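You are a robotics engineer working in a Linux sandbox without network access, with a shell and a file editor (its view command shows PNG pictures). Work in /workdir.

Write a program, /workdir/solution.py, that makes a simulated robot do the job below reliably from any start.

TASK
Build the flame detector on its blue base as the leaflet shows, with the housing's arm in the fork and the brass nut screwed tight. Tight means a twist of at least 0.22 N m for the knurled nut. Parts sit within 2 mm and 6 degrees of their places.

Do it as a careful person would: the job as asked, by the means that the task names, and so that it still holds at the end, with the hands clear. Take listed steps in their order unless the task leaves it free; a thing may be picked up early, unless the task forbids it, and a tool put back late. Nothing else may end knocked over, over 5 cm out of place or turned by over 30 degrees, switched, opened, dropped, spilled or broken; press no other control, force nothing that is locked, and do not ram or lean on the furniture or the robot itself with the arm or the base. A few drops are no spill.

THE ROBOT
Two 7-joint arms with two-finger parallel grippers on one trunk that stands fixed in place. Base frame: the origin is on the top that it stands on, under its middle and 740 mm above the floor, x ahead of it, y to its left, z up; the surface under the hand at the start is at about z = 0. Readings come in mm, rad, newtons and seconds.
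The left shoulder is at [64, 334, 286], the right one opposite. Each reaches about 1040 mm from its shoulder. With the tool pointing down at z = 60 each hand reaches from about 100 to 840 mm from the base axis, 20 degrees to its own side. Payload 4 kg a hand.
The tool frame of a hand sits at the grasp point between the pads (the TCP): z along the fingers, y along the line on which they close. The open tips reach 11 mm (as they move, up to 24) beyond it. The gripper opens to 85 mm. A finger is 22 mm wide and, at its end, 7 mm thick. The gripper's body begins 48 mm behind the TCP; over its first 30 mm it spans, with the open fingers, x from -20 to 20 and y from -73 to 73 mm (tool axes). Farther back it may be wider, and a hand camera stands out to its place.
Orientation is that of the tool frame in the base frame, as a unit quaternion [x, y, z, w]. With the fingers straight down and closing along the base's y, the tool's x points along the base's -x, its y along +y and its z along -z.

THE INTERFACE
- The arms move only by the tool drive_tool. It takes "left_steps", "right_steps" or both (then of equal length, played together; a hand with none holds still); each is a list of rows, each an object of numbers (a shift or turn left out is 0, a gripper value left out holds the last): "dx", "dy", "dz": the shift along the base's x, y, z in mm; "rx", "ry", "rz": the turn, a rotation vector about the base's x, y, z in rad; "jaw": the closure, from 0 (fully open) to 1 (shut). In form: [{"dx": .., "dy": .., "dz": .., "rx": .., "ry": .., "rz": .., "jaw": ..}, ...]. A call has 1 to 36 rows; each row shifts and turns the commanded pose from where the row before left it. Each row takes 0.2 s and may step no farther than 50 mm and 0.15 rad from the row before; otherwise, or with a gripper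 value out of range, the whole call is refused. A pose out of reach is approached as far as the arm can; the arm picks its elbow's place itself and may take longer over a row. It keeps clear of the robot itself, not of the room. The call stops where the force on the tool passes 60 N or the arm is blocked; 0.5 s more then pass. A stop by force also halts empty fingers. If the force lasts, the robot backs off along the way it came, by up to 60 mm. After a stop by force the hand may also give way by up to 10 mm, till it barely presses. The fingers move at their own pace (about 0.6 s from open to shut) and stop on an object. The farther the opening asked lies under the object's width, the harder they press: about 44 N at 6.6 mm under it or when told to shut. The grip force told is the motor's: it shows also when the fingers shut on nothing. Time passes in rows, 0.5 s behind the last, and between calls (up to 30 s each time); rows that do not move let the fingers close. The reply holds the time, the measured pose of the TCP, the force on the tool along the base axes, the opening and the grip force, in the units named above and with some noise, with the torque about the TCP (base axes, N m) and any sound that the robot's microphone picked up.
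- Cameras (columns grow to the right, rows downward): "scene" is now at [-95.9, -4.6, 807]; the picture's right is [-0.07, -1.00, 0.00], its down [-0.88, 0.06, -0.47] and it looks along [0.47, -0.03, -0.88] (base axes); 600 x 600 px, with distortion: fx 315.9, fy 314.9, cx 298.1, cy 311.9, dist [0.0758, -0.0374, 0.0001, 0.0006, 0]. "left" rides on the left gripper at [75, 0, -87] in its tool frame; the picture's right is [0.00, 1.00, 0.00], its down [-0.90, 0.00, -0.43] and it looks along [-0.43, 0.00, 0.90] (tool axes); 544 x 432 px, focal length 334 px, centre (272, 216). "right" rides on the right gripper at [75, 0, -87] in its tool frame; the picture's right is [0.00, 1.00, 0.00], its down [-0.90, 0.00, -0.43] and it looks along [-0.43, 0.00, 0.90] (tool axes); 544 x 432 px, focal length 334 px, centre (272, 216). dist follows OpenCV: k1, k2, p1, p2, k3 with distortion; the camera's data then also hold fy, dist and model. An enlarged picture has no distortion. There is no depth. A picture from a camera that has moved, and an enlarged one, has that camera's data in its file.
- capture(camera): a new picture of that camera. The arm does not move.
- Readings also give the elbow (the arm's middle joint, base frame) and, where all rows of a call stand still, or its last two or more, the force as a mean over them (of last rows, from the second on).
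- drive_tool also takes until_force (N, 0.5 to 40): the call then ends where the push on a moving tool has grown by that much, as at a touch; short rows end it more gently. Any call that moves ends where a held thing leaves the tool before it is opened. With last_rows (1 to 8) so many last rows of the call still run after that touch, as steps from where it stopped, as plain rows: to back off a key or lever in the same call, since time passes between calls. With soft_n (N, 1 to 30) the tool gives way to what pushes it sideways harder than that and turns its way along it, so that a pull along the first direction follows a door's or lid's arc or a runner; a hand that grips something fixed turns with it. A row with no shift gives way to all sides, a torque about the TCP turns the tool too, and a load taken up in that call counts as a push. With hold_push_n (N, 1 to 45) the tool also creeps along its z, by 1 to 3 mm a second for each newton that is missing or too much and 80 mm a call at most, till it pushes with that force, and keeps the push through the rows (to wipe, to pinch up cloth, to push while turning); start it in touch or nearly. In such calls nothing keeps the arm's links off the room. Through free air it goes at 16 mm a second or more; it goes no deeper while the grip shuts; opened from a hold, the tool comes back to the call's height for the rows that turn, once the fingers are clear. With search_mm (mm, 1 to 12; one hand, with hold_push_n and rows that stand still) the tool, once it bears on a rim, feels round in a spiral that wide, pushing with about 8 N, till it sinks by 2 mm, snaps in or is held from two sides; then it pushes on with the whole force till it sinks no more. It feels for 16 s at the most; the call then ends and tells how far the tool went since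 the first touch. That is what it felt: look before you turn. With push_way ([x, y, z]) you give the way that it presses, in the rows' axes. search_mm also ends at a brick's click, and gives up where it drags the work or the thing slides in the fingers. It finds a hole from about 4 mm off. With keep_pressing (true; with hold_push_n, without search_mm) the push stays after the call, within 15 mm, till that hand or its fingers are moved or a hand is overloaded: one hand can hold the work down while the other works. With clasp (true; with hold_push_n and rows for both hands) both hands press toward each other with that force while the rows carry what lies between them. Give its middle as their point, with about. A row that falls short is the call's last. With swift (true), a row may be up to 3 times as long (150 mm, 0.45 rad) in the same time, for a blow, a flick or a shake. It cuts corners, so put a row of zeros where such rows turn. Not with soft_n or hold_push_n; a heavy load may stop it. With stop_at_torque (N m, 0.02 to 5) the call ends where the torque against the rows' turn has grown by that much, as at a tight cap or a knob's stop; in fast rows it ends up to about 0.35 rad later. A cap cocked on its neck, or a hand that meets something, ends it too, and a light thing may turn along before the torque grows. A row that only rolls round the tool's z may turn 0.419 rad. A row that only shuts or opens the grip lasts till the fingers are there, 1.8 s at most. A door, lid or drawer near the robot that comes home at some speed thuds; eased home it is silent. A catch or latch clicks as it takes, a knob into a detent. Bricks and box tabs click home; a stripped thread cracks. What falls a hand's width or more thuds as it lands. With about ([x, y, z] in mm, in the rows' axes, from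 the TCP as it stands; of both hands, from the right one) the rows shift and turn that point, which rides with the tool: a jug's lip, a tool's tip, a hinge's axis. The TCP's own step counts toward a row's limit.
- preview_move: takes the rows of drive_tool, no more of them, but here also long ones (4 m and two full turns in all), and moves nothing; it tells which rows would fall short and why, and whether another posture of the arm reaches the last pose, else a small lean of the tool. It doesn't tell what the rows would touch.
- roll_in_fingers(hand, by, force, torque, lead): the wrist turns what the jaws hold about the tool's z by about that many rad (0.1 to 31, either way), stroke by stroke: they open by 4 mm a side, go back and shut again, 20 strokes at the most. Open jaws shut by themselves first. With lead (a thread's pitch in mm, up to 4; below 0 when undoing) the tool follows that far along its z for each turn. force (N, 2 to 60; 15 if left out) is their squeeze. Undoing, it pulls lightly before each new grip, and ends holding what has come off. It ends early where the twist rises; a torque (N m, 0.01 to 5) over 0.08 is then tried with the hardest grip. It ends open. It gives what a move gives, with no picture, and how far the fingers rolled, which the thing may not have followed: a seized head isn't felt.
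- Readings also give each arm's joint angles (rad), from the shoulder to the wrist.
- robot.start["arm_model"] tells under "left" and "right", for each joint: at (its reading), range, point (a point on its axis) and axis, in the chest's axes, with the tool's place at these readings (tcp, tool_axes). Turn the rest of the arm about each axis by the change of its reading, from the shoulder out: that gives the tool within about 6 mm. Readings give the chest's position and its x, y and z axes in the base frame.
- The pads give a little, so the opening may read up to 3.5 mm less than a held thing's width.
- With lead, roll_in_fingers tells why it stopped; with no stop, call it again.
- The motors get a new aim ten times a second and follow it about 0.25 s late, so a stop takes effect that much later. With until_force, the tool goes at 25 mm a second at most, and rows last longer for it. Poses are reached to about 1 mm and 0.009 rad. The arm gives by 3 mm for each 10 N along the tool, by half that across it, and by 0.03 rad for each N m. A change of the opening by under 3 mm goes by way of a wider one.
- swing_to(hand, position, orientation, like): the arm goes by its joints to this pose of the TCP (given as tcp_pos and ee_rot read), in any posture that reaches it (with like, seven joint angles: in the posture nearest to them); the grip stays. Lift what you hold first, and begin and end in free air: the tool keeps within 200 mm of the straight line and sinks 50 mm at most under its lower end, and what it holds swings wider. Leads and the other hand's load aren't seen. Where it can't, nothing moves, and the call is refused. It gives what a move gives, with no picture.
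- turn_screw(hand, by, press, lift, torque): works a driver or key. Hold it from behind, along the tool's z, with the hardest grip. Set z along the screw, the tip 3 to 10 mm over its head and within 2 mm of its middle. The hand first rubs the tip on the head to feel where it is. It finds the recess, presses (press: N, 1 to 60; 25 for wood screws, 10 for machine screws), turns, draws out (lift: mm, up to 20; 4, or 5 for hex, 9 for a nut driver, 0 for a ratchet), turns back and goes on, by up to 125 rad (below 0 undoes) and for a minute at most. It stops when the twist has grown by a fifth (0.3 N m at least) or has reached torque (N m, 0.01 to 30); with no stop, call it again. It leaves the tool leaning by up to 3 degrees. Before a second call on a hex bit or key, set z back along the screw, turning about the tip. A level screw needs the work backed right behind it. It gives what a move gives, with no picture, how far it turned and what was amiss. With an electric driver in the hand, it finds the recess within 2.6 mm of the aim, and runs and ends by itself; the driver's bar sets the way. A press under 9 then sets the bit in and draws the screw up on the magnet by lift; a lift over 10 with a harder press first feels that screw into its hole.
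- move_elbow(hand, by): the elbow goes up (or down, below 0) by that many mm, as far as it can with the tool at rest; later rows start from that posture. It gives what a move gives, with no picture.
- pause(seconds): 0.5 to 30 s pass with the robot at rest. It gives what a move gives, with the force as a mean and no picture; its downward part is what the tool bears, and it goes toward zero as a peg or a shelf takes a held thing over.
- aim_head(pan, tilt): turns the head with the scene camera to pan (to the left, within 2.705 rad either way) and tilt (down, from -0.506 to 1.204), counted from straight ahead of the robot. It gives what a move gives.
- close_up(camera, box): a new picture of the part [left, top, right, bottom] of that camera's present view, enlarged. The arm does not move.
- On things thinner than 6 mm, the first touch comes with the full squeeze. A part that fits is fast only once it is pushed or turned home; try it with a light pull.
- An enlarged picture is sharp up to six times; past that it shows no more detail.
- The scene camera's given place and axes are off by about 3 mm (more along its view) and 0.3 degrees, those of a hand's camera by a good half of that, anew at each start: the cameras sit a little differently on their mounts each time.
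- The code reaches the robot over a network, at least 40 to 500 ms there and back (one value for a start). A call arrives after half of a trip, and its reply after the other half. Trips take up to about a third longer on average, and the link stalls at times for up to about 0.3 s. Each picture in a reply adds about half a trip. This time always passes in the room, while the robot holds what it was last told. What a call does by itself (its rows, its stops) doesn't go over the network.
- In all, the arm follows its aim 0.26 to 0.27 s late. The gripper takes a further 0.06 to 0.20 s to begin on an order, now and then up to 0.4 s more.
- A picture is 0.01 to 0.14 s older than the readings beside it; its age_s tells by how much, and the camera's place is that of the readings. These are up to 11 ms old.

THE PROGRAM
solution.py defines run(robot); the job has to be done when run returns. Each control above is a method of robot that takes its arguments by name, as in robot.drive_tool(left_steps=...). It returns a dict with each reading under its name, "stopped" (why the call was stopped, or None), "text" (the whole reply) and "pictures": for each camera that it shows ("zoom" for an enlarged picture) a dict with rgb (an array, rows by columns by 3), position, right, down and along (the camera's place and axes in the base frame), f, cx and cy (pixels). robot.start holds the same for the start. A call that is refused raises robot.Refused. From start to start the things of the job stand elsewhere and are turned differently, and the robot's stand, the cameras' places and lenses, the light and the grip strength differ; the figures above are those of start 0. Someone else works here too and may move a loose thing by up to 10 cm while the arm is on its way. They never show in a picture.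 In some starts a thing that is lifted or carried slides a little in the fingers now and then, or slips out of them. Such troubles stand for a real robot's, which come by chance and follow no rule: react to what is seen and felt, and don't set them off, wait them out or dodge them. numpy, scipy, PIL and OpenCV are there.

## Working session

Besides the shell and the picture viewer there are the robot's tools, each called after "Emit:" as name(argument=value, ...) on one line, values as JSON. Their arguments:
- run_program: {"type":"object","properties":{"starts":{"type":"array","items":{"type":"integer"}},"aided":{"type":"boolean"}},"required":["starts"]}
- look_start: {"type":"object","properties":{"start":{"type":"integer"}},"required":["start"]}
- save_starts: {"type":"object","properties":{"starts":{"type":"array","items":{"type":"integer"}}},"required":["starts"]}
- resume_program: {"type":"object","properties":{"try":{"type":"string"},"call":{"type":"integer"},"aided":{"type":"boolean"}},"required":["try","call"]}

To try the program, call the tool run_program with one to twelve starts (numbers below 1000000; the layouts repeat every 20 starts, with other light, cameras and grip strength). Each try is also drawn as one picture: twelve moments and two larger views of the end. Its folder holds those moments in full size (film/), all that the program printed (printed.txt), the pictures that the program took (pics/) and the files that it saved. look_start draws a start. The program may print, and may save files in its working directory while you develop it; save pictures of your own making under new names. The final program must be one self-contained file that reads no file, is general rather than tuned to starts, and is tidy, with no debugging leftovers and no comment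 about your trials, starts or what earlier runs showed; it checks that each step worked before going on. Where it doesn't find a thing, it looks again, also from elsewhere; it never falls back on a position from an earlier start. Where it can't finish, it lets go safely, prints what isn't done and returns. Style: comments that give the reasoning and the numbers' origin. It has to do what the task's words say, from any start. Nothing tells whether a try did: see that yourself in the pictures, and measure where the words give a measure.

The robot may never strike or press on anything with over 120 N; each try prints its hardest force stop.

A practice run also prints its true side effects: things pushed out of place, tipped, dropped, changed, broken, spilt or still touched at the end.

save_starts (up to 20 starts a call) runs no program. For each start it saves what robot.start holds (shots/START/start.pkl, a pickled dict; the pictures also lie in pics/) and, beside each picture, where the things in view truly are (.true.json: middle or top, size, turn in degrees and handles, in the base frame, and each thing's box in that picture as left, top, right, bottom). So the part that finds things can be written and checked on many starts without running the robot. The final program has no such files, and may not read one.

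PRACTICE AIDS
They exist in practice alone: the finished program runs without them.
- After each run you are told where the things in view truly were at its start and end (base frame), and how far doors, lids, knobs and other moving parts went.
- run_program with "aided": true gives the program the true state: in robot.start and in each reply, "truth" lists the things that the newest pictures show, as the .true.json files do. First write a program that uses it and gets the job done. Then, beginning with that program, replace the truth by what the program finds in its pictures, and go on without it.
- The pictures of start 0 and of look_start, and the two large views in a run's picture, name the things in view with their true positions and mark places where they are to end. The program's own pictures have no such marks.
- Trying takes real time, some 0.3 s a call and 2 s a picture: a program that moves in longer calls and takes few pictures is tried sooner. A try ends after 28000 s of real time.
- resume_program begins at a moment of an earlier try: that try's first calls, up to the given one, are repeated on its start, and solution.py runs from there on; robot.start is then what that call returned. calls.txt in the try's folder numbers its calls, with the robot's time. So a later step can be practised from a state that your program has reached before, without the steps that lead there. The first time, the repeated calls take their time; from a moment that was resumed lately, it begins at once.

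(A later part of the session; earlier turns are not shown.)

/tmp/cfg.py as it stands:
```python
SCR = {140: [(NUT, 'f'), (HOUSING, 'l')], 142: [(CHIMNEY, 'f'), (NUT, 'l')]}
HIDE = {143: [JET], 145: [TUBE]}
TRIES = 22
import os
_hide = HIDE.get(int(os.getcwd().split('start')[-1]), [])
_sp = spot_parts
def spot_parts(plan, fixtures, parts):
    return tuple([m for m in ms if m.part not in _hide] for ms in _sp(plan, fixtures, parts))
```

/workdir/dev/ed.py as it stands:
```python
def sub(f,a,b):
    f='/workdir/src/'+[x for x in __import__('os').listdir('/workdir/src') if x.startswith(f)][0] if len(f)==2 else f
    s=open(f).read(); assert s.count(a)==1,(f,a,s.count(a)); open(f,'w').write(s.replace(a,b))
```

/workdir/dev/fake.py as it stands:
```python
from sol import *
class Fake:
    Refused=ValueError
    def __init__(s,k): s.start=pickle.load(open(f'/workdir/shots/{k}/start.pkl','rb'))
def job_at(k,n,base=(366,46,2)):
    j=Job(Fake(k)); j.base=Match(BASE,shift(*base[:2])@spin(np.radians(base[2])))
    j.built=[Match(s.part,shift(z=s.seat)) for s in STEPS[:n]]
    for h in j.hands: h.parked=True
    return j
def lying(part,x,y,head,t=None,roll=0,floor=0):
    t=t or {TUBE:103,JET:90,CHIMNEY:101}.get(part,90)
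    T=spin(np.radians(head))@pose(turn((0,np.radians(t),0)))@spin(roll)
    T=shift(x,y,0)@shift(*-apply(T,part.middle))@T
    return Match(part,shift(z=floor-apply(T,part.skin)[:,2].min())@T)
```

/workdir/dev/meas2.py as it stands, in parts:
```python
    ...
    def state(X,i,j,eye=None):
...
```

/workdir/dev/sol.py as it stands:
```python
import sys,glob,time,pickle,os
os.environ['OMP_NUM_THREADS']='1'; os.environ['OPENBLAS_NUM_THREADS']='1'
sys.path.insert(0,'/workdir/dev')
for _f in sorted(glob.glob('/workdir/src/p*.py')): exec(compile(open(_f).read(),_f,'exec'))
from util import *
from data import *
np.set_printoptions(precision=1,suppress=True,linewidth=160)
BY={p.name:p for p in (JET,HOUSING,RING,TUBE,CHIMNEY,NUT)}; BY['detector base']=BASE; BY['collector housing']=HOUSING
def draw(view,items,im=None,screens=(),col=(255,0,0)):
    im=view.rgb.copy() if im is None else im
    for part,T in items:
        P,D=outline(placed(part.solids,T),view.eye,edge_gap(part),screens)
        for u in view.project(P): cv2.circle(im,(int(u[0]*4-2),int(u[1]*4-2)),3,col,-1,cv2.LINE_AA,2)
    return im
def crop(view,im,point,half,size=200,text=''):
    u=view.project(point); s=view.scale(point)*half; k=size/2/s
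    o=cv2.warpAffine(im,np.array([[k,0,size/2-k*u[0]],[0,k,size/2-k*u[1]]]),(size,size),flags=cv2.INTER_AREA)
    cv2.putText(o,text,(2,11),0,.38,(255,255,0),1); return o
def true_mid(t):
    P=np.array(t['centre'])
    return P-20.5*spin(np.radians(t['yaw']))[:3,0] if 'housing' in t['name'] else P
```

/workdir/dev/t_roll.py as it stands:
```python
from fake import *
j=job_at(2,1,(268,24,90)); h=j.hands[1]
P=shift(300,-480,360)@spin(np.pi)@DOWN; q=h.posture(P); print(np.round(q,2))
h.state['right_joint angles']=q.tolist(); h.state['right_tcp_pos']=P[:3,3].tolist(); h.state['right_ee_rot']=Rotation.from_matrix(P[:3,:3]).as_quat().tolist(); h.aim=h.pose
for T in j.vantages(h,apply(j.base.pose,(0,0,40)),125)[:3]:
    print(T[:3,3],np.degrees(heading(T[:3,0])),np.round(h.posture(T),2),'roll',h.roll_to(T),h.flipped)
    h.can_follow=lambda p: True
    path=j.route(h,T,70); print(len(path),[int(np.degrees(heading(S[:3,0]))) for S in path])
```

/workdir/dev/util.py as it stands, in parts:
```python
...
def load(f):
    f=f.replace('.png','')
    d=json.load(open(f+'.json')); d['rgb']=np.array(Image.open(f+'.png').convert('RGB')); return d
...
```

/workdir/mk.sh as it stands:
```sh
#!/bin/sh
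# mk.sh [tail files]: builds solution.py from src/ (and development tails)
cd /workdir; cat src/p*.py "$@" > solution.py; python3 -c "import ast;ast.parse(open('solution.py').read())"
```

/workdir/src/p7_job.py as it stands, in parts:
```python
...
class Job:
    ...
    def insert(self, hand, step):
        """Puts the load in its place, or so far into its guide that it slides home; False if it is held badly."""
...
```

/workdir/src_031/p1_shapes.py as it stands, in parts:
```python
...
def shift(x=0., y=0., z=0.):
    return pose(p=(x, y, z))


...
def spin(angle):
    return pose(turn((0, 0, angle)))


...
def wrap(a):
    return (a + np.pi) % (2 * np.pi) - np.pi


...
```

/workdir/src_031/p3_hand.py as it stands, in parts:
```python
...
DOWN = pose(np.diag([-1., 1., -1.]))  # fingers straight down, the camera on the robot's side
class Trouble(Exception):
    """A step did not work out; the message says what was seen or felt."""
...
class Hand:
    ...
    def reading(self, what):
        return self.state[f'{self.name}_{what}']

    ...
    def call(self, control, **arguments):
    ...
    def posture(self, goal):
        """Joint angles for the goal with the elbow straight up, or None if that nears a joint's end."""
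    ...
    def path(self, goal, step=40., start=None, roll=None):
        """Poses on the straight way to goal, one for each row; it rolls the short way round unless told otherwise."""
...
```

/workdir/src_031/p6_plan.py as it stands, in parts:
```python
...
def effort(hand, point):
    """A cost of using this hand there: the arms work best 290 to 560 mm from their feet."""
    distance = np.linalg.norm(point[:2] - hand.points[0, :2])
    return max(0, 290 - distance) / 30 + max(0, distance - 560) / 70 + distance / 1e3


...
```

Emit:
run_program(starts=[124,127,129,132,133,135,136,137,139])

```text
start 124: the program ran to its end; ended at 571 s after 305 calls; force stops 0; side effects: none; picture: runs/033_start124/film.png
truly, at the start (base frame, mm): detector base middle [282.0, -96.0, 33.0], turned -106.0 degrees; flame jet middle [372.0, 30.0, 26.0], turned -22.0 degrees; collector housing middle [278.0, 104.0, 33.0], turned -90.0 degrees; insulator ring middle [330.0, -281.0, 12.0], turned -41.0 degrees; collector tube middle [412.0, -128.0, 18.0], turned -172.0 degrees; insulator ring middle [258.0, -369.0, 9.0], turned -177.0 degrees; castle chimney middle [410.0, -23.0, 15.0], turned 161.0 degrees; knurled nut middle [462.0, 147.0, 8.0], turned -150.0 degrees; detector metal parts board middle [310.0, 100.0, 4.0], turned -90.0 degrees; flame detector leaflet middle [555.0, -124.0, 133.0], turned -92.0 degrees; green wipes box middle [580.0, 285.0, 40.0], turned -82.0 degrees; detector small parts board middle [309.0, -291.0, 11.0], turned -92.0 degrees; purple glove carton middle [580.0, -485.0, 35.0], turned -96.0 degrees
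truly, at the end (base frame, mm): detector base middle [282.0, -96.0, 33.0], turned -106.0 degrees; flame jet middle [282.0, -96.0, 53.0], turned -48.0 degrees; collector housing middle [276.0, -116.0, 65.0], turned -108.0 degrees; collector tube middle [284.0, -96.0, 86.0], turned 179.0 degrees; castle chimney middle [283.0, -96.0, 104.0], turned 156.0 degrees; knurled nut middle [283.0, -96.0, 89.0], turned 138.0 degrees; centrifuge stop key middle [452.0, 704.0, 166.0], slid to -0.0 (shut 0.0, open 2.0); centrifuge start key middle [452.0, 744.0, 166.0], slid to -0.0 (shut 0.0, open 2.0); detector small parts board middle [309.0, -291.0, 11.0], turned -92.0 degrees; purple glove carton middle [580.0, -485.0, 35.0], turned -96.0 degrees; centrifuge lid middle [599.0, 800.0, 328.0], turned to -0.0 degrees (shut 0.0, open 98.0)
truly, parts that move: centrifuge stop key slides from 0 (shut) to 2 (open) mm: -0 at the start, -0 to -0 on the way, -0 at the end; centrifuge start key slides from 0 (shut) to 2 (open) mm: -0 at the start, -0 to -0 on the way, -0 at the end; centrifuge lid turns from 0 (shut) to 98 (open) degrees: -0 at the start, -0 to -0 on the way, -0 at the end
The detector is built and its nut is tight.

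start 127: the program ran to its end; ended at 1929 s after 6459 calls; force stops 0; side effects: none; picture: runs/033_start127/film.png
truly, at the start (base frame, mm): detector base middle [270.0, 71.0, 33.0], turned 17.0 degrees; flame jet middle [332.0, -203.0, 26.0], turned 73.0 degrees; collector housing middle [228.0, 255.0, 33.0], turned -90.0 degrees; insulator ring middle [260.0, -40.0, 4.0], turned 8.0 degrees; collector tube middle [296.0, -273.0, 9.0], turned -6.0 degrees; insulator ring middle [241.0, -158.0, 12.0], turned 147.0 degrees; castle chimney middle [381.0, 251.0, 15.0], turned 97.0 degrees; knurled nut middle [353.0, 317.0, 12.0], turned -92.0 degrees; green wipes box middle [530.0, 435.0, 40.0], turned -82.0 degrees; flame detector leaflet middle [528.0, 48.0, 133.0], turned -89.0 degrees; detector small parts board middle [248.0, -161.0, 11.0], turned -90.0 degrees; detector metal parts board middle [260.0, 250.0, 4.0], turned -90.0 degrees
truly, at the end (base frame, mm): detector base middle [270.0, 71.0, 33.0], turned 17.0 degrees; collector housing middle [290.0, 78.0, 65.0], turned 16.0 degrees; collector tube middle [271.0, 73.0, 86.0], turned 26.0 degrees; insulator ring middle [241.0, -158.0, 12.0], turned 147.0 degrees; castle chimney middle [381.0, 251.0, 15.0], turned 97.0 degrees; knurled nut middle [353.0, 317.0, 12.0], turned -92.0 degrees; green wipes box middle [530.0, 435.0, 40.0], turned -82.0 degrees; purple glove carton middle [530.0, -335.0, 35.0], turned -96.0 degrees; detector metal parts board middle [260.0, 250.0, 4.0], turned -90.0 degrees; centrifuge stop key middle [401.0, 854.0, 166.0], slid to -0.0 (shut 0.0, open 2.0)
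truly, parts that move: centrifuge stop key slides from 0 (shut) to 2 (open) mm: -0 at the start, -0 to -0 on the way, -0 at the end
Not done: insulator ring, castle chimney, knurled nut. The last trouble: the left hand has no clear way.

start 129: the program ran to its end; ended at 573 s after 333 calls; force stops 0; side effects: none; picture: runs/033_start129/film.png
truly, at the start (base frame, mm): detector base middle [217.0, -75.0, 33.0], turned 80.0 degrees; flame jet middle [425.0, -384.0, 18.0], turned 116.0 degrees; collector housing middle [469.0, 285.0, 25.0], turned 104.0 degrees; insulator ring middle [302.0, -184.0, 12.0], turned 158.0 degrees; collector tube middle [459.0, -296.0, 18.0], turned -118.0 degrees; insulator ring middle [470.0, -132.0, 4.0], turned -77.0 degrees; castle chimney middle [436.0, 146.0, 23.0], turned 159.0 degrees; knurled nut middle [469.0, -61.0, 8.0], turned -88.0 degrees; detector metal parts board middle [360.0, 150.0, 4.0], turned -90.0 degrees; flame detector leaflet middle [619.0, -83.0, 133.0], turned -86.0 degrees; detector small parts board middle [360.0, -250.0, 11.0], turned -90.0 degrees; green wipes box middle [630.0, 335.0, 40.0], turned -82.0 degrees
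truly, at the end (base frame, mm): detector base middle [217.0, -75.0, 33.0], turned 80.0 degrees; collector housing middle [220.0, -55.0, 65.0], turned 81.0 degrees; collector tube middle [216.0, -75.0, 86.0], turned -83.0 degrees; insulator ring middle [216.0, -76.0, 76.0], turned -58.0 degrees; castle chimney middle [216.0, -76.0, 104.0], turned 168.0 degrees; knurled nut middle [216.0, -75.0, 89.0], turned -111.0 degrees; detector small parts board middle [357.0, -252.0, 11.0], turned -91.0 degrees
truly, parts that move: centrifuge stop key slides from 0 (shut) to 2 (open) mm: -0 at the start, -0 to -0 on the way, -0 at the end
The detector is built and its nut is tight.

start 132: the program ran to its end; ended at 476 s after 275 calls; force stops 0; side effects: none; picture: runs/033_start132/film.png
truly, at the start (base frame, mm): detector base middle [366.0, 47.0, 33.0], turned 2.0 degrees; flame jet middle [325.0, -279.0, 18.0], turned 67.0 degrees; collector housing middle [278.0, 205.0, 33.0], turned -90.0 degrees; insulator ring middle [306.0, -112.0, 4.0], turned 16.0 degrees; collector tube middle [246.0, -203.0, 26.0], turned 37.0 degrees; insulator ring middle [270.0, -280.0, 9.0], turned -16.0 degrees; castle chimney middle [385.0, 177.0, 23.0], turned -151.0 degrees; knurled nut middle [404.0, 349.0, 8.0], turned 132.0 degrees; flame detector leaflet middle [569.0, 1.0, 133.0], turned -92.0 degrees; detector small parts board middle [310.0, -200.0, 11.0], turned -90.0 degrees; detector metal parts board middle [310.0, 200.0, 4.0], turned -90.0 degrees; green wipes box middle [580.0, 385.0, 40.0], turned -82.0 degrees; purple glove carton middle [580.0, -385.0, 35.0], turned -96.0 degrees
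truly, at the end (base frame, mm): detector base middle [366.0, 47.0, 33.0], turned 2.0 degrees; collector housing middle [387.0, 48.0, 65.0], turned 2.0 degrees; collector tube middle [366.0, 47.0, 86.0], turned 30.0 degrees; castle chimney middle [366.0, 47.0, 104.0], turned -179.0 degrees; knurled nut middle [366.0, 47.0, 89.0], turned 101.0 degrees; centrifuge stop key middle [451.0, 804.0, 166.0], slid to -0.0 (shut 0.0, open 2.0); green wipes box middle [580.0, 385.0, 40.0], turned -82.0 degrees; centrifuge start key middle [451.0, 844.0, 166.0], slid to -0.0 (shut 0.0, open 2.0); purple glove carton middle [580.0, -385.0, 35.0], turned -96.0 degrees
truly, parts that move: centrifuge stop key slides from 0 (shut) to 2 (open) mm: -0 at the start, -0 to -0 on the way, -0 at the end; centrifuge start key slides from 0 (shut) to 2 (open) mm: -0 at the start, -0 to -0 on the way, -0 at the end
The detector is built and its nut is tight.

start 133: the program ran to its end; ended at 466 s after 268 calls; force stops 0; side effects: none; picture: runs/033_start133/film.png
truly, at the start (base frame, mm): detector base middle [334.0, 33.0, 33.0], turned 94.0 degrees; flame jet middle [456.0, -269.0, 18.0], turned 110.0 degrees; collector housing middle [161.0, -49.0, 25.0], turned -49.0 degrees; insulator ring middle [346.0, -94.0, 4.0], turned 63.0 degrees; collector tube middle [247.0, -210.0, 26.0], turned -34.0 degrees; insulator ring middle [434.0, -63.0, 4.0], turned 59.0 degrees; castle chimney middle [428.0, 174.0, 15.0], turned -134.0 degrees; knurled nut middle [467.0, 278.0, 8.0], turned -143.0 degrees; detector metal parts board middle [310.0, 200.0, 4.0], turned -90.0 degrees; flame detector leaflet middle [576.0, -30.0, 133.0], turned -88.0 degrees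; purple glove carton middle [580.0, -385.0, 35.0], turned -96.0 degrees; green wipes box middle [580.0, 385.0, 40.0], turned -82.0 degrees; detector small parts board middle [295.0, -223.0, 11.0], turned -99.0 degrees
truly, at the end (base frame, mm): detector base middle [334.0, 33.0, 33.0], turned 94.0 degrees; collector housing middle [332.0, 54.0, 65.0], turned 95.0 degrees; insulator ring middle [333.0, 33.0, 86.0], turned 51.0 degrees; collector tube middle [334.0, 34.0, 86.0], turned -23.0 degrees; insulator ring middle [334.0, 33.0, 76.0], turned 59.0 degrees; castle chimney middle [334.0, 33.0, 104.0], turned -178.0 degrees; knurled nut middle [334.0, 34.0, 89.0], turned -157.0 degrees; centrifuge stop key middle [451.0, 804.0, 166.0], slid to -0.0 (shut 0.0, open 2.0); green wipes box middle [580.0, 385.0, 40.0], turned -82.0 degrees; detector small parts board middle [295.0, -223.0, 11.0], turned -99.0 degrees; purple glove carton middle [580.0, -385.0, 35.0], turned -96.0 degrees; centrifuge start key middle [451.0, 844.0, 166.0], slid to -0.0 (shut 0.0, open 2.0)
truly, parts that move: centrifuge stop key slides from 0 (shut) to 2 (open) mm: -0 at the start, -0 to -0 on the way, -0 at the end; centrifuge start key slides from 0 (shut) to 2 (open) mm: -0 at the start, -0 to -0 on the way, -0 at the end
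The detector is built and its nut is tight.

start 135: the program ran to its end; ended at 632 s after 387 calls; force stops 0; side effects: none; picture: runs/033_start135/film.png
truly, at the start (base frame, mm): detector base middle [303.0, -72.0, 33.0], turned 102.0 degrees; flame jet middle [128.0, -233.0, 18.0], turned -40.0 degrees; collector housing middle [351.0, 225.0, 25.0], turned -175.0 degrees; insulator ring middle [197.0, -217.0, 12.0], turned -79.0 degrees; collector tube middle [382.0, -192.0, 9.0], turned -51.0 degrees; insulator ring middle [428.0, -328.0, 4.0], turned -57.0 degrees; castle chimney middle [338.0, 43.0, 15.0], turned -89.0 degrees; knurled nut middle [344.0, 119.0, 16.0], turned 152.0 degrees; flame detector leaflet middle [523.0, 16.0, 133.0], turned -91.0 degrees; purple glove carton middle [530.0, -435.0, 35.0], turned -96.0 degrees; green wipes box middle [530.0, 335.0, 40.0], turned -82.0 degrees; detector metal parts board middle [260.0, 150.0, 4.0], turned -90.0 degrees; detector small parts board middle [254.0, -249.0, 11.0], turned -90.0 degrees
truly, at the end (base frame, mm): detector base middle [303.0, -72.0, 33.0], turned 101.0 degrees; collector housing middle [298.0, -51.0, 65.0], turned 101.0 degrees; collector tube middle [302.0, -72.0, 86.0], turned 148.0 degrees; castle chimney middle [302.0, -72.0, 104.0], turned -82.0 degrees; knurled nut middle [302.0, -71.0, 89.0], turned 110.0 degrees; centrifuge stop key middle [401.0, 754.0, 166.0], slid to -0.0 (shut 0.0, open 2.0); centrifuge start key middle [401.0, 794.0, 166.0], slid to -0.0 (shut 0.0, open 2.0); purple glove carton middle [530.0, -435.0, 35.0], turned -96.0 degrees; green wipes box middle [530.0, 335.0, 40.0], turned -82.0 degrees; detector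 small parts board middle [254.0, -249.0, 11.0], turned -90.0 degrees
truly, parts that move: centrifuge lid turns from 0 (shut) to 98 (open) degrees: -0 at the start, -0 to -0 on the way, -0 at the end; centrifuge stop key slides from 0 (shut) to 2 (open) mm: -0 at the start, -0 to -0 on the way, -0 at the end; centrifuge start key slides from 0 (shut) to 2 (open) mm: -0 at the start, -0 to -0 on the way, -0 at the end; optics bench fourth top drawer slides from 0 (shut) to 270 (open) mm: 0 at the start, 0 to 0 on the way, 0 at the end
The detector is built and its nut is tight.

start 136: the program ran to its end; ended at 537 s after 378 calls; force stops 0; side effects: none; picture: runs/033_start136/film.png
truly, at the start (base frame, mm): detector base middle [154.0, 89.0, 33.0], turned 14.0 degrees; collector housing middle [376.0, 347.0, 25.0], turned 8.0 degrees; insulator ring middle [297.0, 125.0, 4.0], turned 98.0 degrees; collector tube middle [229.0, -188.0, 18.0], turned -131.0 degrees; insulator ring middle [331.0, 7.0, 4.0], turned 52.0 degrees; castle chimney middle [309.0, 267.0, 18.0], turned 11.0 degrees; knurled nut middle [296.0, 62.0, 8.0], turned -85.0 degrees; flame detector leaflet middle [475.0, 41.0, 133.0], turned -90.0 degrees; green wipes box middle [480.0, 485.0, 40.0], turned -82.0 degrees; centrifuge stop key middle [352.0, 904.0, 166.0], slid to -0.0 (shut 0.0, open 2.0); detector small parts board middle [185.0, -81.0, 11.0], turned -91.0 degrees; centrifuge middle [475.0, 1000.0, 220.0], turned -90.0 degrees; optics bench fourth top drawer middle [464.0, 889.0, -17.0], slid to 0.0 (shut 0.0, open 270.0); purple glove carton middle [480.0, -285.0, 35.0], turned -96.0 degrees
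truly, at the end (base frame, mm): detector base middle [154.0, 89.0, 33.0], turned 14.0 degrees; collector housing middle [174.0, 94.0, 65.0], turned 16.0 degrees; collector tube middle [154.0, 89.0, 86.0], turned -136.0 degrees; castle chimney middle [154.0, 89.0, 104.0], turned 11.0 degrees; knurled nut middle [155.0, 88.0, 89.0], turned -98.0 degrees; green wipes box middle [480.0, 485.0, 40.0], turned -82.0 degrees; detector metal parts board middle [210.0, 300.0, 4.0], turned -90.0 degrees; purple glove carton middle [480.0, -285.0, 35.0], turned -96.0 degrees
truly, parts that move: centrifuge stop key slides from 0 (shut) to 2 (open) mm: -0 at the start, -0 to -0 on the way, -0 at the end; optics bench fourth top drawer slides from 0 (shut) to 270 (open) mm: 0 at the start, 0 to 0 on the way, 0 at the end
The detector is built and its nut is tight.

start 137: the program ran to its end; ended at 694 s after 406 calls; force stops 0; side effects: none; picture: runs/033_start137/film.png
truly, at the start (base frame, mm): detector base middle [351.0, -37.0, 33.0], turned 7.0 degrees; flame jet middle [268.0, -329.0, 18.0], turned -145.0 degrees; collector housing middle [278.0, 205.0, 33.0], turned -90.0 degrees; insulator ring middle [299.0, 65.0, 4.0], turned 52.0 degrees; collector tube middle [406.0, -268.0, 18.0], turned 72.0 degrees; insulator ring middle [184.0, -83.0, 4.0], turned -15.0 degrees; castle chimney middle [227.0, 119.0, 19.0], turned -163.0 degrees; knurled nut middle [431.0, 273.0, 8.0], turned 15.0 degrees; flame detector leaflet middle [545.0, -63.0, 133.0], turned -89.0 degrees; detector metal parts board middle [310.0, 200.0, 4.0], turned -90.0 degrees; detector small parts board middle [292.0, -205.0, 11.0], turned -101.0 degrees; green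 wipes box middle [580.0, 385.0, 40.0], turned -82.0 degrees; purple glove carton middle [580.0, -385.0, 35.0], turned -96.0 degrees
truly, at the end (base frame, mm): detector base middle [351.0, -36.0, 33.0], turned 7.0 degrees; collector housing middle [371.0, -34.0, 65.0], turned 9.0 degrees; insulator ring middle [350.0, -37.0, 76.0], turned 45.0 degrees; collector tube middle [350.0, -37.0, 86.0], turned 63.0 degrees; castle chimney middle [351.0, -37.0, 104.0], turned -174.0 degrees; knurled nut middle [351.0, -37.0, 89.0], turned 4.0 degrees; centrifuge stop key middle [451.0, 804.0, 166.0], slid to -0.0 (shut 0.0, open 2.0); green wipes box middle [580.0, 385.0, 40.0], turned -82.0 degrees; purple glove carton middle [580.0, -385.0, 35.0], turned -96.0 degrees; centrifuge start key middle [451.0, 844.0, 166.0], slid to -0.0 (shut 0.0, open 2.0); detector small parts board middle [292.0, -205.0, 11.0], turned -101.0 degrees
truly, parts that move: centrifuge stop key slides from 0 (shut) to 2 (open) mm: -0 at the start, -0 to -0 on the way, -0 at the end; centrifuge start key slides from 0 (shut) to 2 (open) mm: -0 at the start, -0 to -0 on the way, -0 at the end
The detector is built and its nut is tight.

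start 139: the program ran to its end; ended at 1089 s after 625 calls; force stops 0; side effects: none; picture: runs/033_start139/film.png
truly, at the start (base frame, mm): detector base middle [252.0, 99.0, 33.0], turned -96.0 degrees; flame jet middle [315.0, -208.0, 6.0], turned 95.0 degrees; collector housing middle [429.0, 359.0, 23.0], turned -42.0 degrees; insulator ring middle [263.0, -216.0, 4.0], turned 175.0 degrees; collector tube middle [428.0, 38.0, 18.0], turned 38.0 degrees; insulator ring middle [302.0, -6.0, 4.0], turned -87.0 degrees; castle chimney middle [190.0, 216.0, 15.0], turned 132.0 degrees; knurled nut middle [420.0, 210.0, 8.0], turned -12.0 degrees; green wipes box middle [580.0, 485.0, 40.0], turned -82.0 degrees; flame detector leaflet middle [573.0, 82.0, 133.0], turned -87.0 degrees; detector small parts board middle [310.0, -100.0, 11.0], turned -90.0 degrees; detector metal parts board middle [310.0, 300.0, 4.0], turned -90.0 degrees; centrifuge start key middle [452.0, 944.0, 166.0], slid to -0.0 (shut 0.0, open 2.0)
truly, at the end (base frame, mm): detector base middle [252.0, 99.0, 33.0], turned -96.0 degrees; collector housing middle [250.0, 79.0, 65.0], turned -97.0 degrees; collector tube middle [253.0, 99.0, 86.0], turned 25.0 degrees; castle chimney middle [253.0, 99.0, 104.0], turned 79.0 degrees; knurled nut middle [252.0, 100.0, 89.0], turned -43.0 degrees; detector metal parts board middle [310.0, 300.0, 4.0], turned -90.0 degrees; green wipes box middle [580.0, 485.0, 40.0], turned -82.0 degrees
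truly, parts that move: centrifuge start key slides from 0 (shut) to 2 (open) mm: -0 at the start, -0 to -0 on the way, -0 at the end
The detector is built and its nut is tight.
```

```bash
cd /workdir; ./mk.sh; ./ev.sh 033 | cut -c1-900
```

```text
== /workdir/runs/033_start124
survey | jet: l0/0 | housing: l0/0 | ring: el364 el364^ el363 r10/32 | tube: r0/0 | ring: r0/0 stop@#174 !!travel right  9 (right hand): held thing left tool; survey | ring: find_strayed v54:insp0.35/3.0 r0/0 | chimney: r0/0 | nut: l0/0 screw r17.8 r1.23 r0.01 calls 305 cpu 112.348694636
== /workdir/runs/033_start127
survey | jet: r0/0 stop@#56 stop@#57 | housing: r0/0 | ring: r0/0 | tube: none r90/32 set_down stop@#150 | tube: l57/44 v49:aim_0.19/1.4 | ring: pv !!travel left hand has no clear way; survey | ring: pv !!travel left hand has no clear way; survey | ring: pv !!travel left hand has no clear way; survey | ring: pv !!travel left hand has no clear way; survey | ring: pv !!travel left hand has no clear way; survey | ring: pv !!travel left hand has no clear way; survey | ring: pv !!travel left hand has no clear way; survey | ring: pv !!travel left hand has no clear way; survey | ring: pv !!travel left hand has no clear way; survey | ring: pv !!travel left hand has no clear way; survey | ring: pv !!travel left hand has no clear way; survey | ring: pv !!travel left hand has no clear way; survey | ring: pv !!travel left hand has no clear way; survey | ring: pv !!travel left hand has no clear way; 
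== /workdir/runs/033_start129
survey | jet: r0/0 | housing: l0/0 | ring: r0/0 | tube: r0/0 stop@#163 !!travel right  7 (right hand): held thing left tool; survey | tube: find_strayed v44:insp0.35/1.4 r57/45 v46:chec0.74/3.4 v50:aim_0.25/1.3 | ring: l0/0 | chimney: l0/0 | nut: l0/0 v81:aim_0.53/0.3 screw r15.0 r4.08 r0.03 calls 333 cpu 122.76268509
== /workdir/runs/033_start132
survey | jet: r0/0 | housing: r0/0 | ring: r10/43 | tube: l0/0 | ring: r0/0 | chimney: l0/0 | nut: l0/0 screw r16.5 r2.49 r0.03 calls 275 cpu 91.620770694
== /workdir/runs/033_start133
survey | jet: r0/0 | housing: r0/0 | ring: r0/0 | tube: l0/0 | ring: l0/0 | chimney: l0/0 | nut: l0/0 screw r17.2 r1.65 r0.03 calls 268 cpu 72.229803547
== /workdir/runs/033_start135
survey | jet: l10/10 | housing: l0/0 | ring: r0/0 | tube: none l90/9 v41:chec0.34/1.0 !!check collector tube is no longer where it was seen; survey | tube: none l57/19 set_down stop@#206 | tube: r57/45 v51:aim_0.17/2.5 v52:aim_0.56/3.1 | ring: l0/0 v57:chec0.06/0.2 !!check insulator ring is no longer where it was seen; survey | ring: l0/0 | chimney: l0/0 | nut: l0/0 screw r15.7 r3.36 r0.03 calls 387 cpu 147.864154721
== /workdir/runs/033_start136
survey | jet: l0/0 stop@#61 stop@#62 | housing: l0/0 !!check_load housing is not in fingers; survey | housing: l0/0 stop@#124 | ring: l0/0 | tube: l0/0 | ring: l0/0 | chimney: l0/18 v65:held0.67/17.7 | nut: l0/0 screw r17.9 r1.27 r0.03 pv calls 378 cpu 107.289594917
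== /workdir/runs/033_start137
survey | jet: l0/0 stop@#49 !!travel left  1 (left hand): held thing left tool; survey | jet: find_strayed v9:insp0.21/2.4 l0/0 | housing: r0/0 | ring: r0/0 | tube: r0/0 | ring: !!find insulator ring is not where it was seen; survey | ring: find_strayed v56:insp0.38/1.1 l0/0 v65:insp0.72/4.6 press | chimney: r0/26 v75:held0.67/4.8 | nut: !!find knurled nut is not where it was seen; survey | nut: find_strayed v86:insp0.16/0.4 l0/0 screw r17.1 r2.18 r0.03 calls 406 cpu 153.827304738
== /workdir/runs/033_start139
survey | jet: r45/44 stop@#44 el311 el508^ | housing: l0/16 stop@#109 !!travel left  7 (left hand): held thing left tool; survey | housing: find_strayed v27:insp0.13/2.1 none l57/35 v34:chec0.57/0.6 v36:chec0.53/0.3 set_down stop@#158 | housing: none l57/31 set_down el326 el472^ stop@#184 | housing: l0/0 stop@#203 !!travel left  7 (left hand): held thing left tool; survey | housing: find_strayed v56:insp0.09/2.2 r57/36 !!check housing is no longer where it was seen; survey | housing: r45/46 | ring: l0/0 | tube: l0/0 | ring: l0/0 | chimney: r0/0 stop@#431 !!travel right  8 (right hand): held thing left tool; survey | chimney: find_strayed v114:insp0.42/3.2 r0/0 !!check_load castle chimney is not in fingers; survey | chimney: r0/0 | nut: l0/0 stop@#550 !!lift left  4 (left hand): held thing left tool; survey | nut: l0/0 stop@#603 screw r16.0 r2.49 r0.03 calls 625 cpu 301.886023684
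```

```bash
cd /workdir && f=runs/033_start127/log.txt; n=$(grep -n "no clear way" $f | head -1 | cut -d: -f1); head -$n $f | grep -v PREVIEW | tail -24 | cut -c1-200; head -$n $f | grep PREVIEW | tail -60 | cut -c1-235 | awk 'NR%12==1'; tail -n +$n $f | grep -v PREVIEW | grep "grip\|TROUBLE" | cut -c1-160 | uniq -c | head -20
```

```text
  #181 t269 l drive n1  -> [ 336.7 -306.9   25. ] t45.2 h-31 err [-0.  -0.1 -0.5] rot 0.4 F [ 0.   0.7 -0.1] op 12.3 gf 32 q3 -0.09 q7 -2.24 
   v47 held sh 0.68 [ 372.5 -329.3   44.7] t78.0 h-143 moved [ 1.  -0.3 -0.5]
    load [21.9 -0.3 38.5] t57.0 h40
> insert left collector tube
  #186 settle x0 [287.3  83.2 170.3] t56.9 h40 err [ 1.2 -0.8  3. ] q3 1.10 q7 -3.06 el 521
   v48 held sh 0.73 [273.4  68.9 132.1] t0.7 h17 moved [ 1.  -0.4  1.2]
    load [21.1  0.7 37.5] t56.3 h39
   v49 aim_at base sh 0.19 [272.4  71.2   0. ] t0.0 h17 moved [1.4 1.1 0. ]
   v50 aim_at housing sh 0.69 [272.7  71.   39.7] t0.0 h17 moved [ 1.6  0.9 -0.3]
  #191 settle x2 [286.9  85.4 131.9] t56.2 h39 err [0.7 0.2 0.5] q3 1.00 q7 -3.02 el 503
  #192 t282 l drive n4 {'until_force': 6} -> [285.9  86.  120.8] t56.2 h39 err [-0.3  0.8 -1.1] rot 0.2 F [-0.6 -0.6 -0.2] op 12.3 gf 32 q3 0.98 q7 -3.00 
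  #193 settle x1 [286.3  85.  121.7] t55.9 h38 err [ 0.1 -0.2 -0.2] q3 0.99 q7 -3.00 el 498
  #194 t285 l drive n8 {'until_force': 8} -> [285.6  85.8 111.9] t56.1 h38 err [-0.6  0.6  0.9] rot 0.4 F [-1.1 -0.1  2.5] op 12.3 gf 33 q3 0.97 q7 -2.99 
  #196 settle x2 [286.4  85.8 112.1] t56.3 h39 err [0.2 0.6 0.3] q3 0.97 q7 -2.99 el 492
  #197 t288 l drive n1  -> [287.   85.5 112.4] t56.4 h39 err [0.8 0.3 0.6] rot 0.3 F [-0.2 -0.7  4.7] op 21.4 gf 0 q3 0.97 q7 -2.99 
> inspect left collector tube
   v51 inspect tube sh 0.84 sc 36 [274.1  73.6  67.8] t2.7 h16 moved [ 0.7  0.5 -0.3]
   (false test)
   v52 inspect ring sh 0.58 sc 11 [279.5  76.8  84.6] t7.0 h16 moved [0.7 0.6 2.5]
> build insulator ring
> find insulator ring
> rise left
  #265 t309 l swing n0  -> [300.2 480.2 359.9] t0.3 h0 err [ 0.2 80.2 59.9] rot 0.3 F [0.2 0.5 0. ] op 70.3 gf 0 q3 2.12 q7 -2.15 
!! TROUBLE in travel the left hand has no clear way
   PREVIEW left hand would fall short: row 17, 18, 19, 20, 21, 22, 23, 24 (row 17: the arm would meet the robot's body; short by 15.0 mm and 0.0 rad; another posture of the arm reaches the last pose)
   PREVIEW left hand would fall short: row 12, 13, 14, 15, 16, 17, 18 (row 12: the arm would meet the robot's body; short by 44.0 mm and 0.0 rad; another posture of the arm reaches the last pose)
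   PREVIEW left hand would fall short: row 9, 10, 11, 12, 13, 14, 15, 16, 17, 18, 19, 20 (row 9: the arm would meet the robot's body; short by 21.0 mm and 0.0 rad; another posture of the arm reaches the last pose)
   PREVIEW left hand would fall short: row 19, 20, 21, 22, 23, 24, 25, 26 (row 19: the arm would meet the robot's body; short by 30.0 mm and 0.0 rad; another posture of the arm reaches the last pose)
   PREVIEW left hand would fall short: row 14, 15, 16, 17, 18, 19, 20, 21, 22, 23, 24, 25 (row 14: the arm would meet the robot's body; short by 9.0 mm and 0.0 rad; another posture of the arm reaches the last pose)
     32 !! TROUBLE in travel the left hand has no clear way
```

```bash
cd /workdir && sed -n '256,268p' runs/033_start127/calls.txt; python3 - <<'E'
import pickle,numpy as np
s=pickle.load(open('/workdir/shots/7/start.pkl','rb')); print(np.round(s['arm_model']['left']['range'],2))
E
cat > /tmp/x.py <<'E'

def run(robot):
    np.set_printoptions(precision=2, suppress=True)
    s = robot.start
    print(list(s)[:40])
    print(s['left_joint angles'], s['left_elbow'], s['left_tcp_pos'])
    P = shift(300, 480, 360) @ spin(np.pi) @ DOWN
    tgt = dict(hand='left', position=P[:3, 3].tolist(), orientation=Rotation.from_matrix(P[:3, :3]).as_quat().tolist())
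    like = np.array([-0.6, -0.1, 0., 1.8, 0., 1.5, 0.6])
    def t(name, **k):
        try:
            r = getattr(robot, name)(**k); print(name, r['left_joint angles'], r['left_elbow'], r['left_tcp_pos'], r['stopped']); return r
        except robot.Refused as e: print(name, 'REFUSED', e)
    t('swing_to', like=like.tolist(), **tgt)
    r = t('swing_to', **tgt)
    t('swing_to', like=like.tolist(), **tgt)
    r = t('move_elbow', hand='left', by=300)
    t('swing_to', like=like.tolist(), **tgt)
E
./mk.sh /tmp/x.py
```

```text
256 302.0 s preview_move
257 302.2 s preview_move
258 302.3 s preview_move
259 302.5 s preview_move
260 302.7 s preview_move
261 302.9 s preview_move
262 305.6 s drive_tool
263 306.7 s drive_tool
264 308.6 s swing_to
265 308.8 s preview_move
266 308.9 s preview_move
267 309.1 s preview_move
268 309.3 s preview_move
[[-3.05  3.05]
 [-2.2   2.2 ]
 [-3.05  3.05]
 [ 0.03  2.53]
 [-3.05  3.05]
 [-2.04  2.04]
 [-3.05  3.05]]
```

Emit:
resume_program(try="033_start127", call=263)

```text
start 127: the program ran to its end; ended at 333 s after 5 calls; force stops 0; side effects: none; picture: runs/034_start127/film.png
truly, at the start (base frame, mm): detector base middle [270.0, 71.0, 33.0], turned 17.0 degrees; flame jet middle [332.0, -203.0, 26.0], turned 73.0 degrees; collector housing middle [228.0, 255.0, 33.0], turned -90.0 degrees; insulator ring middle [260.0, -40.0, 4.0], turned 8.0 degrees; collector tube middle [296.0, -273.0, 9.0], turned -6.0 degrees; insulator ring middle [241.0, -158.0, 12.0], turned 147.0 degrees; castle chimney middle [381.0, 251.0, 15.0], turned 97.0 degrees; knurled nut middle [353.0, 317.0, 12.0], turned -92.0 degrees; green wipes box middle [530.0, 435.0, 40.0], turned -82.0 degrees; flame detector leaflet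 middle [528.0, 48.0, 133.0], turned -89.0 degrees; detector small parts board middle [248.0, -161.0, 11.0], turned -90.0 degrees; detector metal parts board middle [260.0, 250.0, 4.0], turned -90.0 degrees
truly, at the end (base frame, mm): detector base middle [270.0, 71.0, 33.0], turned 17.0 degrees; collector housing middle [290.0, 78.0, 65.0], turned 16.0 degrees; collector tube middle [271.0, 73.0, 86.0], turned 26.0 degrees; insulator ring middle [241.0, -158.0, 12.0], turned 147.0 degrees; castle chimney middle [381.0, 251.0, 15.0], turned 97.0 degrees; knurled nut middle [353.0, 317.0, 12.0], turned -92.0 degrees; green wipes box middle [530.0, 435.0, 40.0], turned -82.0 degrees; purple glove carton middle [530.0, -335.0, 35.0], turned -96.0 degrees; detector metal parts board middle [260.0, 250.0, 4.0], turned -90.0 degrees; centrifuge stop key middle [401.0, 854.0, 166.0], slid to -0.0 (shut 0.0, open 2.0)
truly, parts that move: centrifuge stop key slides from 0 (shut) to 2 (open) mm: -0 at the start, -0 to -0 on the way, -0 at the end
['stopped', 'text', 't', 'left_tcp_pos', 'left_ee_rot', 'left_ft_force', 'left_ft_torque', 'left_opening', 'left_gripper_force', 'left_joint angles', 'left_elbow', 'right_tcp_pos', 'right_ee_rot', 'right_ft_force', 'right_ft_torque', 'right_opening', 'right_gripper_force', 'right_joint angles', 'right_elbow', "left joints allow a turn about the tool's z of", 'chest position', 'chest axes', 'head pan, tilt', 'pictures', 'arm_model']
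[1.445, 0.38, 2.206, 2.018, 2.834, -1.368, -2.281] [97.1, 172.1, 676.6] [299.2, 401.8, 299.2]
swing_to REFUSED it found no way there; nothing moved
swing_to [1.159, 0.288, 2.115, 1.778, 2.899, -1.52, -2.155] [121.5, 221.8, 686.8] [300.0, 480.4, 360.0] None
swing_to [-0.569, -0.073, -0.003, 1.758, 0.0, 1.452, 0.569] [31.2, 317.3, 708.2] [299.7, 480.4, 360.0] None
move_elbow [-0.569, -0.073, -0.003, 1.758, 0.0, 1.452, 0.569] [31.2, 317.3, 708.2] [299.7, 480.3, 360.1] None
swing_to [-0.569, -0.073, -0.003, 1.758, 0.0, 1.452, 0.569] [31.2, 317.3, 708.2] [299.7, 480.3, 360.1] None
```

```bash
cd /workdir && cat > /tmp/e.py <<'E'
import sys; sys.path.insert(0,'/workdir/dev')
from ed import sub
sub('p3','''        """Whether the shoulder has tipped over backward, as it may when the wrist passes close to it."""
        _, pitch, roll, *_ = self.reading('joint angles')
        return pitch < 0 and abs(roll) > 1  # with the elbow up, the upper arm's roll is near 0
''','''        """Whether the shoulder or wrist has passed through straight and now bends backward, near its joints' ends."""
        q = self.reading('joint angles')
        return q[1] < 0 and abs(q[2]) > 1 or q[5] < 0 and abs(q[4]) > 2  # as a rule, q[2] and q[4] are near 0
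''')
sub('p3','''        if self.flipped:  # the same arm, with its shoulder turned half round and bent the usual way
            q0[:3] = wrap(q0[0] + np.pi), -q0[1], wrap(q0[2] + np.pi)
        if q1 is None or abs(q1[6] - q0[6]) < 1.5:
''','''        if self.flipped or q1 is None or abs(q1[6] - q0[6]) < 1.5:
''')
sub('p3','''        """Goes by the joints to the posture with the elbow up or, if there is no way to that, to any."""
        target = dict(hand=self.name, position=goal[:3, 3].tolist(),
                      orientation=Rotation.from_matrix(goal[:3, :3]).as_quat().tolist())
        try:
            self.call('swing_to', like=self.posture(goal).tolist(), **target)
        except Trouble:
            self.call('swing_to', **target)
''','''        """Goes by the joints to the posture with the elbow up, if need be by way of others, or else to any."""
        def go(T, **posture):
            self.call('swing_to', hand=self.name, position=T[:3, 3].tolist(),
                      orientation=Rotation.from_matrix(T[:3, :3]).as_quat().tolist(), **posture)

        farther = shift(100, 0, 100) @ goal  # there the joints have more room to turn over
        for vias in [], [goal], [farther], [farther @ spin(2)], [farther @ spin(-2)]:
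            with suppress(Trouble):
                for T in vias:
                    go(T)
                return go(goal, like=self.posture(goal).tolist())
        return go(goal)
''')
sub('p3','''        self.parked = False
''','''        self.parked = False
        self.balks = 0  # how often in a row it has found no way to a goal
''')
sub('p7','''                hand.parked, hand.way_back = False, path[len(path) // 2:][::-1]
''','''                hand.parked, hand.balks, hand.way_back = False, 0, path[len(path) // 2:][::-1]
''')
sub('p7','''        raise Trouble(f'the {hand.name} hand has no clear way')
''','''        hand.parked, hand.balks = False, hand.balks + 1  # so it is parked anew, and the other hand gets its turn
        raise Trouble(f'the {hand.name} hand has no clear way')
''')
sub('p7','''        return {hand: effort(hand, point) + .5 * hand.parked + .5 * (hand.fix is None) for hand in self.hands}
''','''        return {h: effort(h, point) + .5 * h.parked + .5 * (h.fix is None) + 2 * h.balks for h in self.hands}
''')
sub('p7','''        if not self.base:  # at the start the hands are high above the table already
''','''        if not self.base:  # before the first survey the hands are high above the table already
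''')
E
python3 /tmp/e.py; ./mk.sh; cd dev; python3 t_roll.py | grep roll; cd ..; sed -n '/def rise/,/def vantages/p' src/p7_job.py
```

```text
[268.  24. 165.] -22.500000000000007 [ 1.   0.4  0.   1.9 -0.   0.9 -1.4] roll 0.39269908169872436 False
[268.  24. 165.] 22.499999999999993 [ 1.   0.4  0.   1.9 -0.   0.9 -0.6] roll -0.39269908169872414 False
[268.  24. 165.] 67.49999999999996 [ 1.   0.4  0.   1.9 -0.   0.9  0.1] roll -1.178097245096172 False
    def rise(self, hand):
        """Takes the hand high above the table; tells whether there was a way."""
        here = hand.pose
        goals = [shift(300, 400 * hand.side, 300) @ spin(np.pi) @ DOWN]
        goals += [pose(here[:3, :3], (x, here[1, 3], 340)) for x in (np.clip(here[0, 3], 200, 380), 300)]
        if path := next(filter(None, (self.route(hand, goal) for goal in goals)), None):
            hand.journey(path)
        return bool(path)

    def park(self, hand):
        """High up and out to its side, the hand hides nothing and leaves room for the other."""
        if hand.parked:
            return
        if not self.base:  # before the first survey the hands are high above the table already
            hand.move(shift(-40, 0, 380 - hand.pose[2, 3]) @ hand.pose)
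        elif not self.rise(hand):  # the arm is in a corner, so it goes back the way it came
            for T in hand.way_back:
                hand.move(T)
            if not self.rise(hand):
                hand.move(shift(z=300 - hand.pose[2, 3]) @ hand.aim, 20)
            if hand.pose[2, 3] < 250:  # a swing may dip by 50 mm and stray sideways, over the detector's 120
                raise Trouble(f'the {hand.name} hand has no clear way up')
        hand.swing_to(shift(300, 480 * hand.side, 360) @ spin(np.pi) @ DOWN)
        hand.parked = True

    def travel(self, hand, *goals, opening=None):
        """Parks the other hand and takes this one to the first of the goals that it has a way to."""
        for other in self.hands:
            if other is not hand or hand.flipped and not hand.load:
                self.park(other)
        for goal in goals:
            if (path := self.route(hand, goal, opening)) is None and not hand.parked:
                self.park(hand)  # this unwinds the arm
                path = self.route(hand, goal, opening)
            if path is not None:
                hand.parked, hand.balks, hand.way_back = False, 0, path[len(path) // 2:][::-1]
                hand.journey(path, opening)
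                return hand.settle(goal, 3, 3)
        hand.parked, hand.balks = False, hand.balks + 1  # so it is parked anew, and the other hand gets its turn
        raise Trouble(f'the {hand.name} hand has no clear way')

    def vantages(self, hand, point, distance, face=np.zeros(3)):
```

```bash
cd /workdir && python3 - <<'E'
import sys; sys.path.insert(0,'/workdir/dev')
from ed import sub
sub('p7',"""        hand.parked = True

    def travel""","""        hand.parked, hand.way_back = True, []

    def travel""")
E
echo "TRIES = 14" > /tmp/cfg.py; ./mk.sh dev/trace_tail.py /tmp/cfg.py
```

```text
(no output)
```

Emit:
run_program(starts=[127])

```text
start 127: the program ran to its end; ended at 492 s after 303 calls; force stops 0; side effects: none; picture: runs/035_start127/film.png
truly, at the start (base frame, mm): detector base middle [270.0, 71.0, 33.0], turned 17.0 degrees; flame jet middle [332.0, -203.0, 26.0], turned 73.0 degrees; collector housing middle [228.0, 255.0, 33.0], turned -90.0 degrees; insulator ring middle [260.0, -40.0, 4.0], turned 8.0 degrees; collector tube middle [296.0, -273.0, 9.0], turned -6.0 degrees; insulator ring middle [241.0, -158.0, 12.0], turned 147.0 degrees; castle chimney middle [381.0, 251.0, 15.0], turned 97.0 degrees; knurled nut middle [353.0, 317.0, 12.0], turned -92.0 degrees; green wipes box middle [530.0, 435.0, 40.0], turned -82.0 degrees; flame detector leaflet middle [528.0, 48.0, 133.0], turned -89.0 degrees; detector small parts board middle [248.0, -161.0, 11.0], turned -90.0 degrees; detector metal parts board middle [260.0, 250.0, 4.0], turned -90.0 degrees
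truly, at the end (base frame, mm): detector base middle [270.0, 71.0, 33.0], turned 17.0 degrees; collector housing middle [290.0, 77.0, 65.0], turned 15.0 degrees; collector tube middle [270.0, 72.0, 86.0], turned -52.0 degrees; castle chimney middle [270.0, 72.0, 104.0], turned 103.0 degrees; knurled nut middle [270.0, 72.0, 89.0], turned -129.0 degrees; green wipes box middle [530.0, 435.0, 40.0], turned -82.0 degrees; purple glove carton middle [530.0, -335.0, 35.0], turned -96.0 degrees; detector metal parts board middle [260.0, 250.0, 4.0], turned -90.0 degrees; centrifuge stop key middle [401.0, 854.0, 166.0], slid to -0.0 (shut 0.0, open 2.0)
truly, parts that move: centrifuge stop key slides from 0 (shut) to 2 (open) mm: -0 at the start, -0 to -0 on the way, -0 at the end
The detector is built and its nut is tight.
```

```bash
cd /workdir && ./ev.sh 035; grep "swing\|FLIP" runs/035_start127/log.txt | cut -c1-175 | sed -n '4,22p'; echo; grep -h " swing " runs/03[0-3]*/log.txt | grep -o "q3 [-0-9.]*" | sort | uniq -c | sort -rn | head; cp -r src src_035; ./mk.sh
```

```text
== /workdir/runs/035_start127
survey | jet: r0/0 stop@#52 | housing: r0/0 v21:held0.57/0.6 | ring: r0/0 | tube: none r90/19 set_down stop@#139 | tube: l45/56 stop@#184 | ring: l0/0 | chimney: l0/0 | nut: l0/14 screw r17.9 r0.73 r0.03 calls 303 cpu 66.790307362
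  #303 t492 l swing n0  -> [299.5 479.9 360. ] t0.2 h-0 err [-0.5 79.9 60. ] rot 0.3 F [-0.1  0.  -0.5] op 70.2 gf 0 q3 0.02 q7 0.56 

     12 q3 -0.01
     11 q3 -0.02
     10 q3 0.05
     10 q3 0.02
     10 q3 0.01
      9 q3 0.10
      9 q3 -0.03
      8 q3 0.04
      7 q3 0.09
      7 q3 0.06
```

```bash
cd /workdir && grep " swing " runs/03[0-5]*/log.txt | awk '{for(i=1;i<=NF;i++) if($i=="q3" && ($(i+1)>0.5||$(i+1)<-0.5)) print $1,$2,$3,$4,$(i+1)}'; cat > /tmp/t.py <<'E'
import sys; sys.path.insert(0,'/workdir/dev')
from fake import *
for refuse in (0,1,3,99):
    j=job_at(7,4); h=j.hands[0]; log=[]; n=[0]
    def swing_to(**a):
        if 'like' in a:
            n[0]+=1
            if n[0]<=refuse: log.append('refused'); raise ValueError('no way')
        log.append(('like' if 'like' in a else 'any')+str(a['position'])); return {'stopped':None,'text':''}
    j.robot.swing_to=swing_to
    h.swing_to(shift(300,480,360)@spin(np.pi)@DOWN); print(refuse,log)
h.state['left_joint angles']=[1.445, 0.38, 2.206, 2.018, 2.834, -1.368, -2.281]; print(h.flipped)
h.state['left_joint angles']=[-0.569, -0.073, -0.003, 1.758, 0.0, 1.452, 0.569]; print(h.flipped)
E
python3 /tmp/t.py; python3 dev/unused.py; awk 'length>120' solution.py | wc -l; grep -n -i "start \|starts\|trial\|debug\|TODO\|run [0-9]\|open(" solution.py | grep "#\|\"\"\"\|open(" | cut -c1-170
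```

```text
runs/032_start140/log.txt: #211 t395 l -2.09
runs/032_start140/log.txt: #350 t602 l -2.08
runs/033_start127/log.txt: #265 t309 l 2.12
0 ['like[300.0, 480.0, 360.0]']
1 ['refused', 'any[300.0, 480.0, 360.0]', 'like[300.0, 480.0, 360.0]']
3 ['refused', 'any[300.0, 480.0, 360.0]', 'refused', 'any[400.0, 480.0, 460.0]', 'refused', 'any[400.0, 480.0, 460.0]', 'like[300.0, 480.0, 360.0]']
99 ['refused', 'any[300.0, 480.0, 360.0]', 'refused', 'any[400.0, 480.0, 460.0]', 'refused', 'any[400.0, 480.0, 460.0]', 'refused', 'any[400.0, 480.0, 460.0]', 'refused', 'any[300.0, 480.0, 360.0]']
True
False
unused arg edges eye
unused arg to_mat hand
0
769:    """Moves the part from T till its edges lie on those of the views; start is how far off they may be (mm).
824:    """Like fit, but if the match is not sure it also starts from poses that are a leap away from T."""
```

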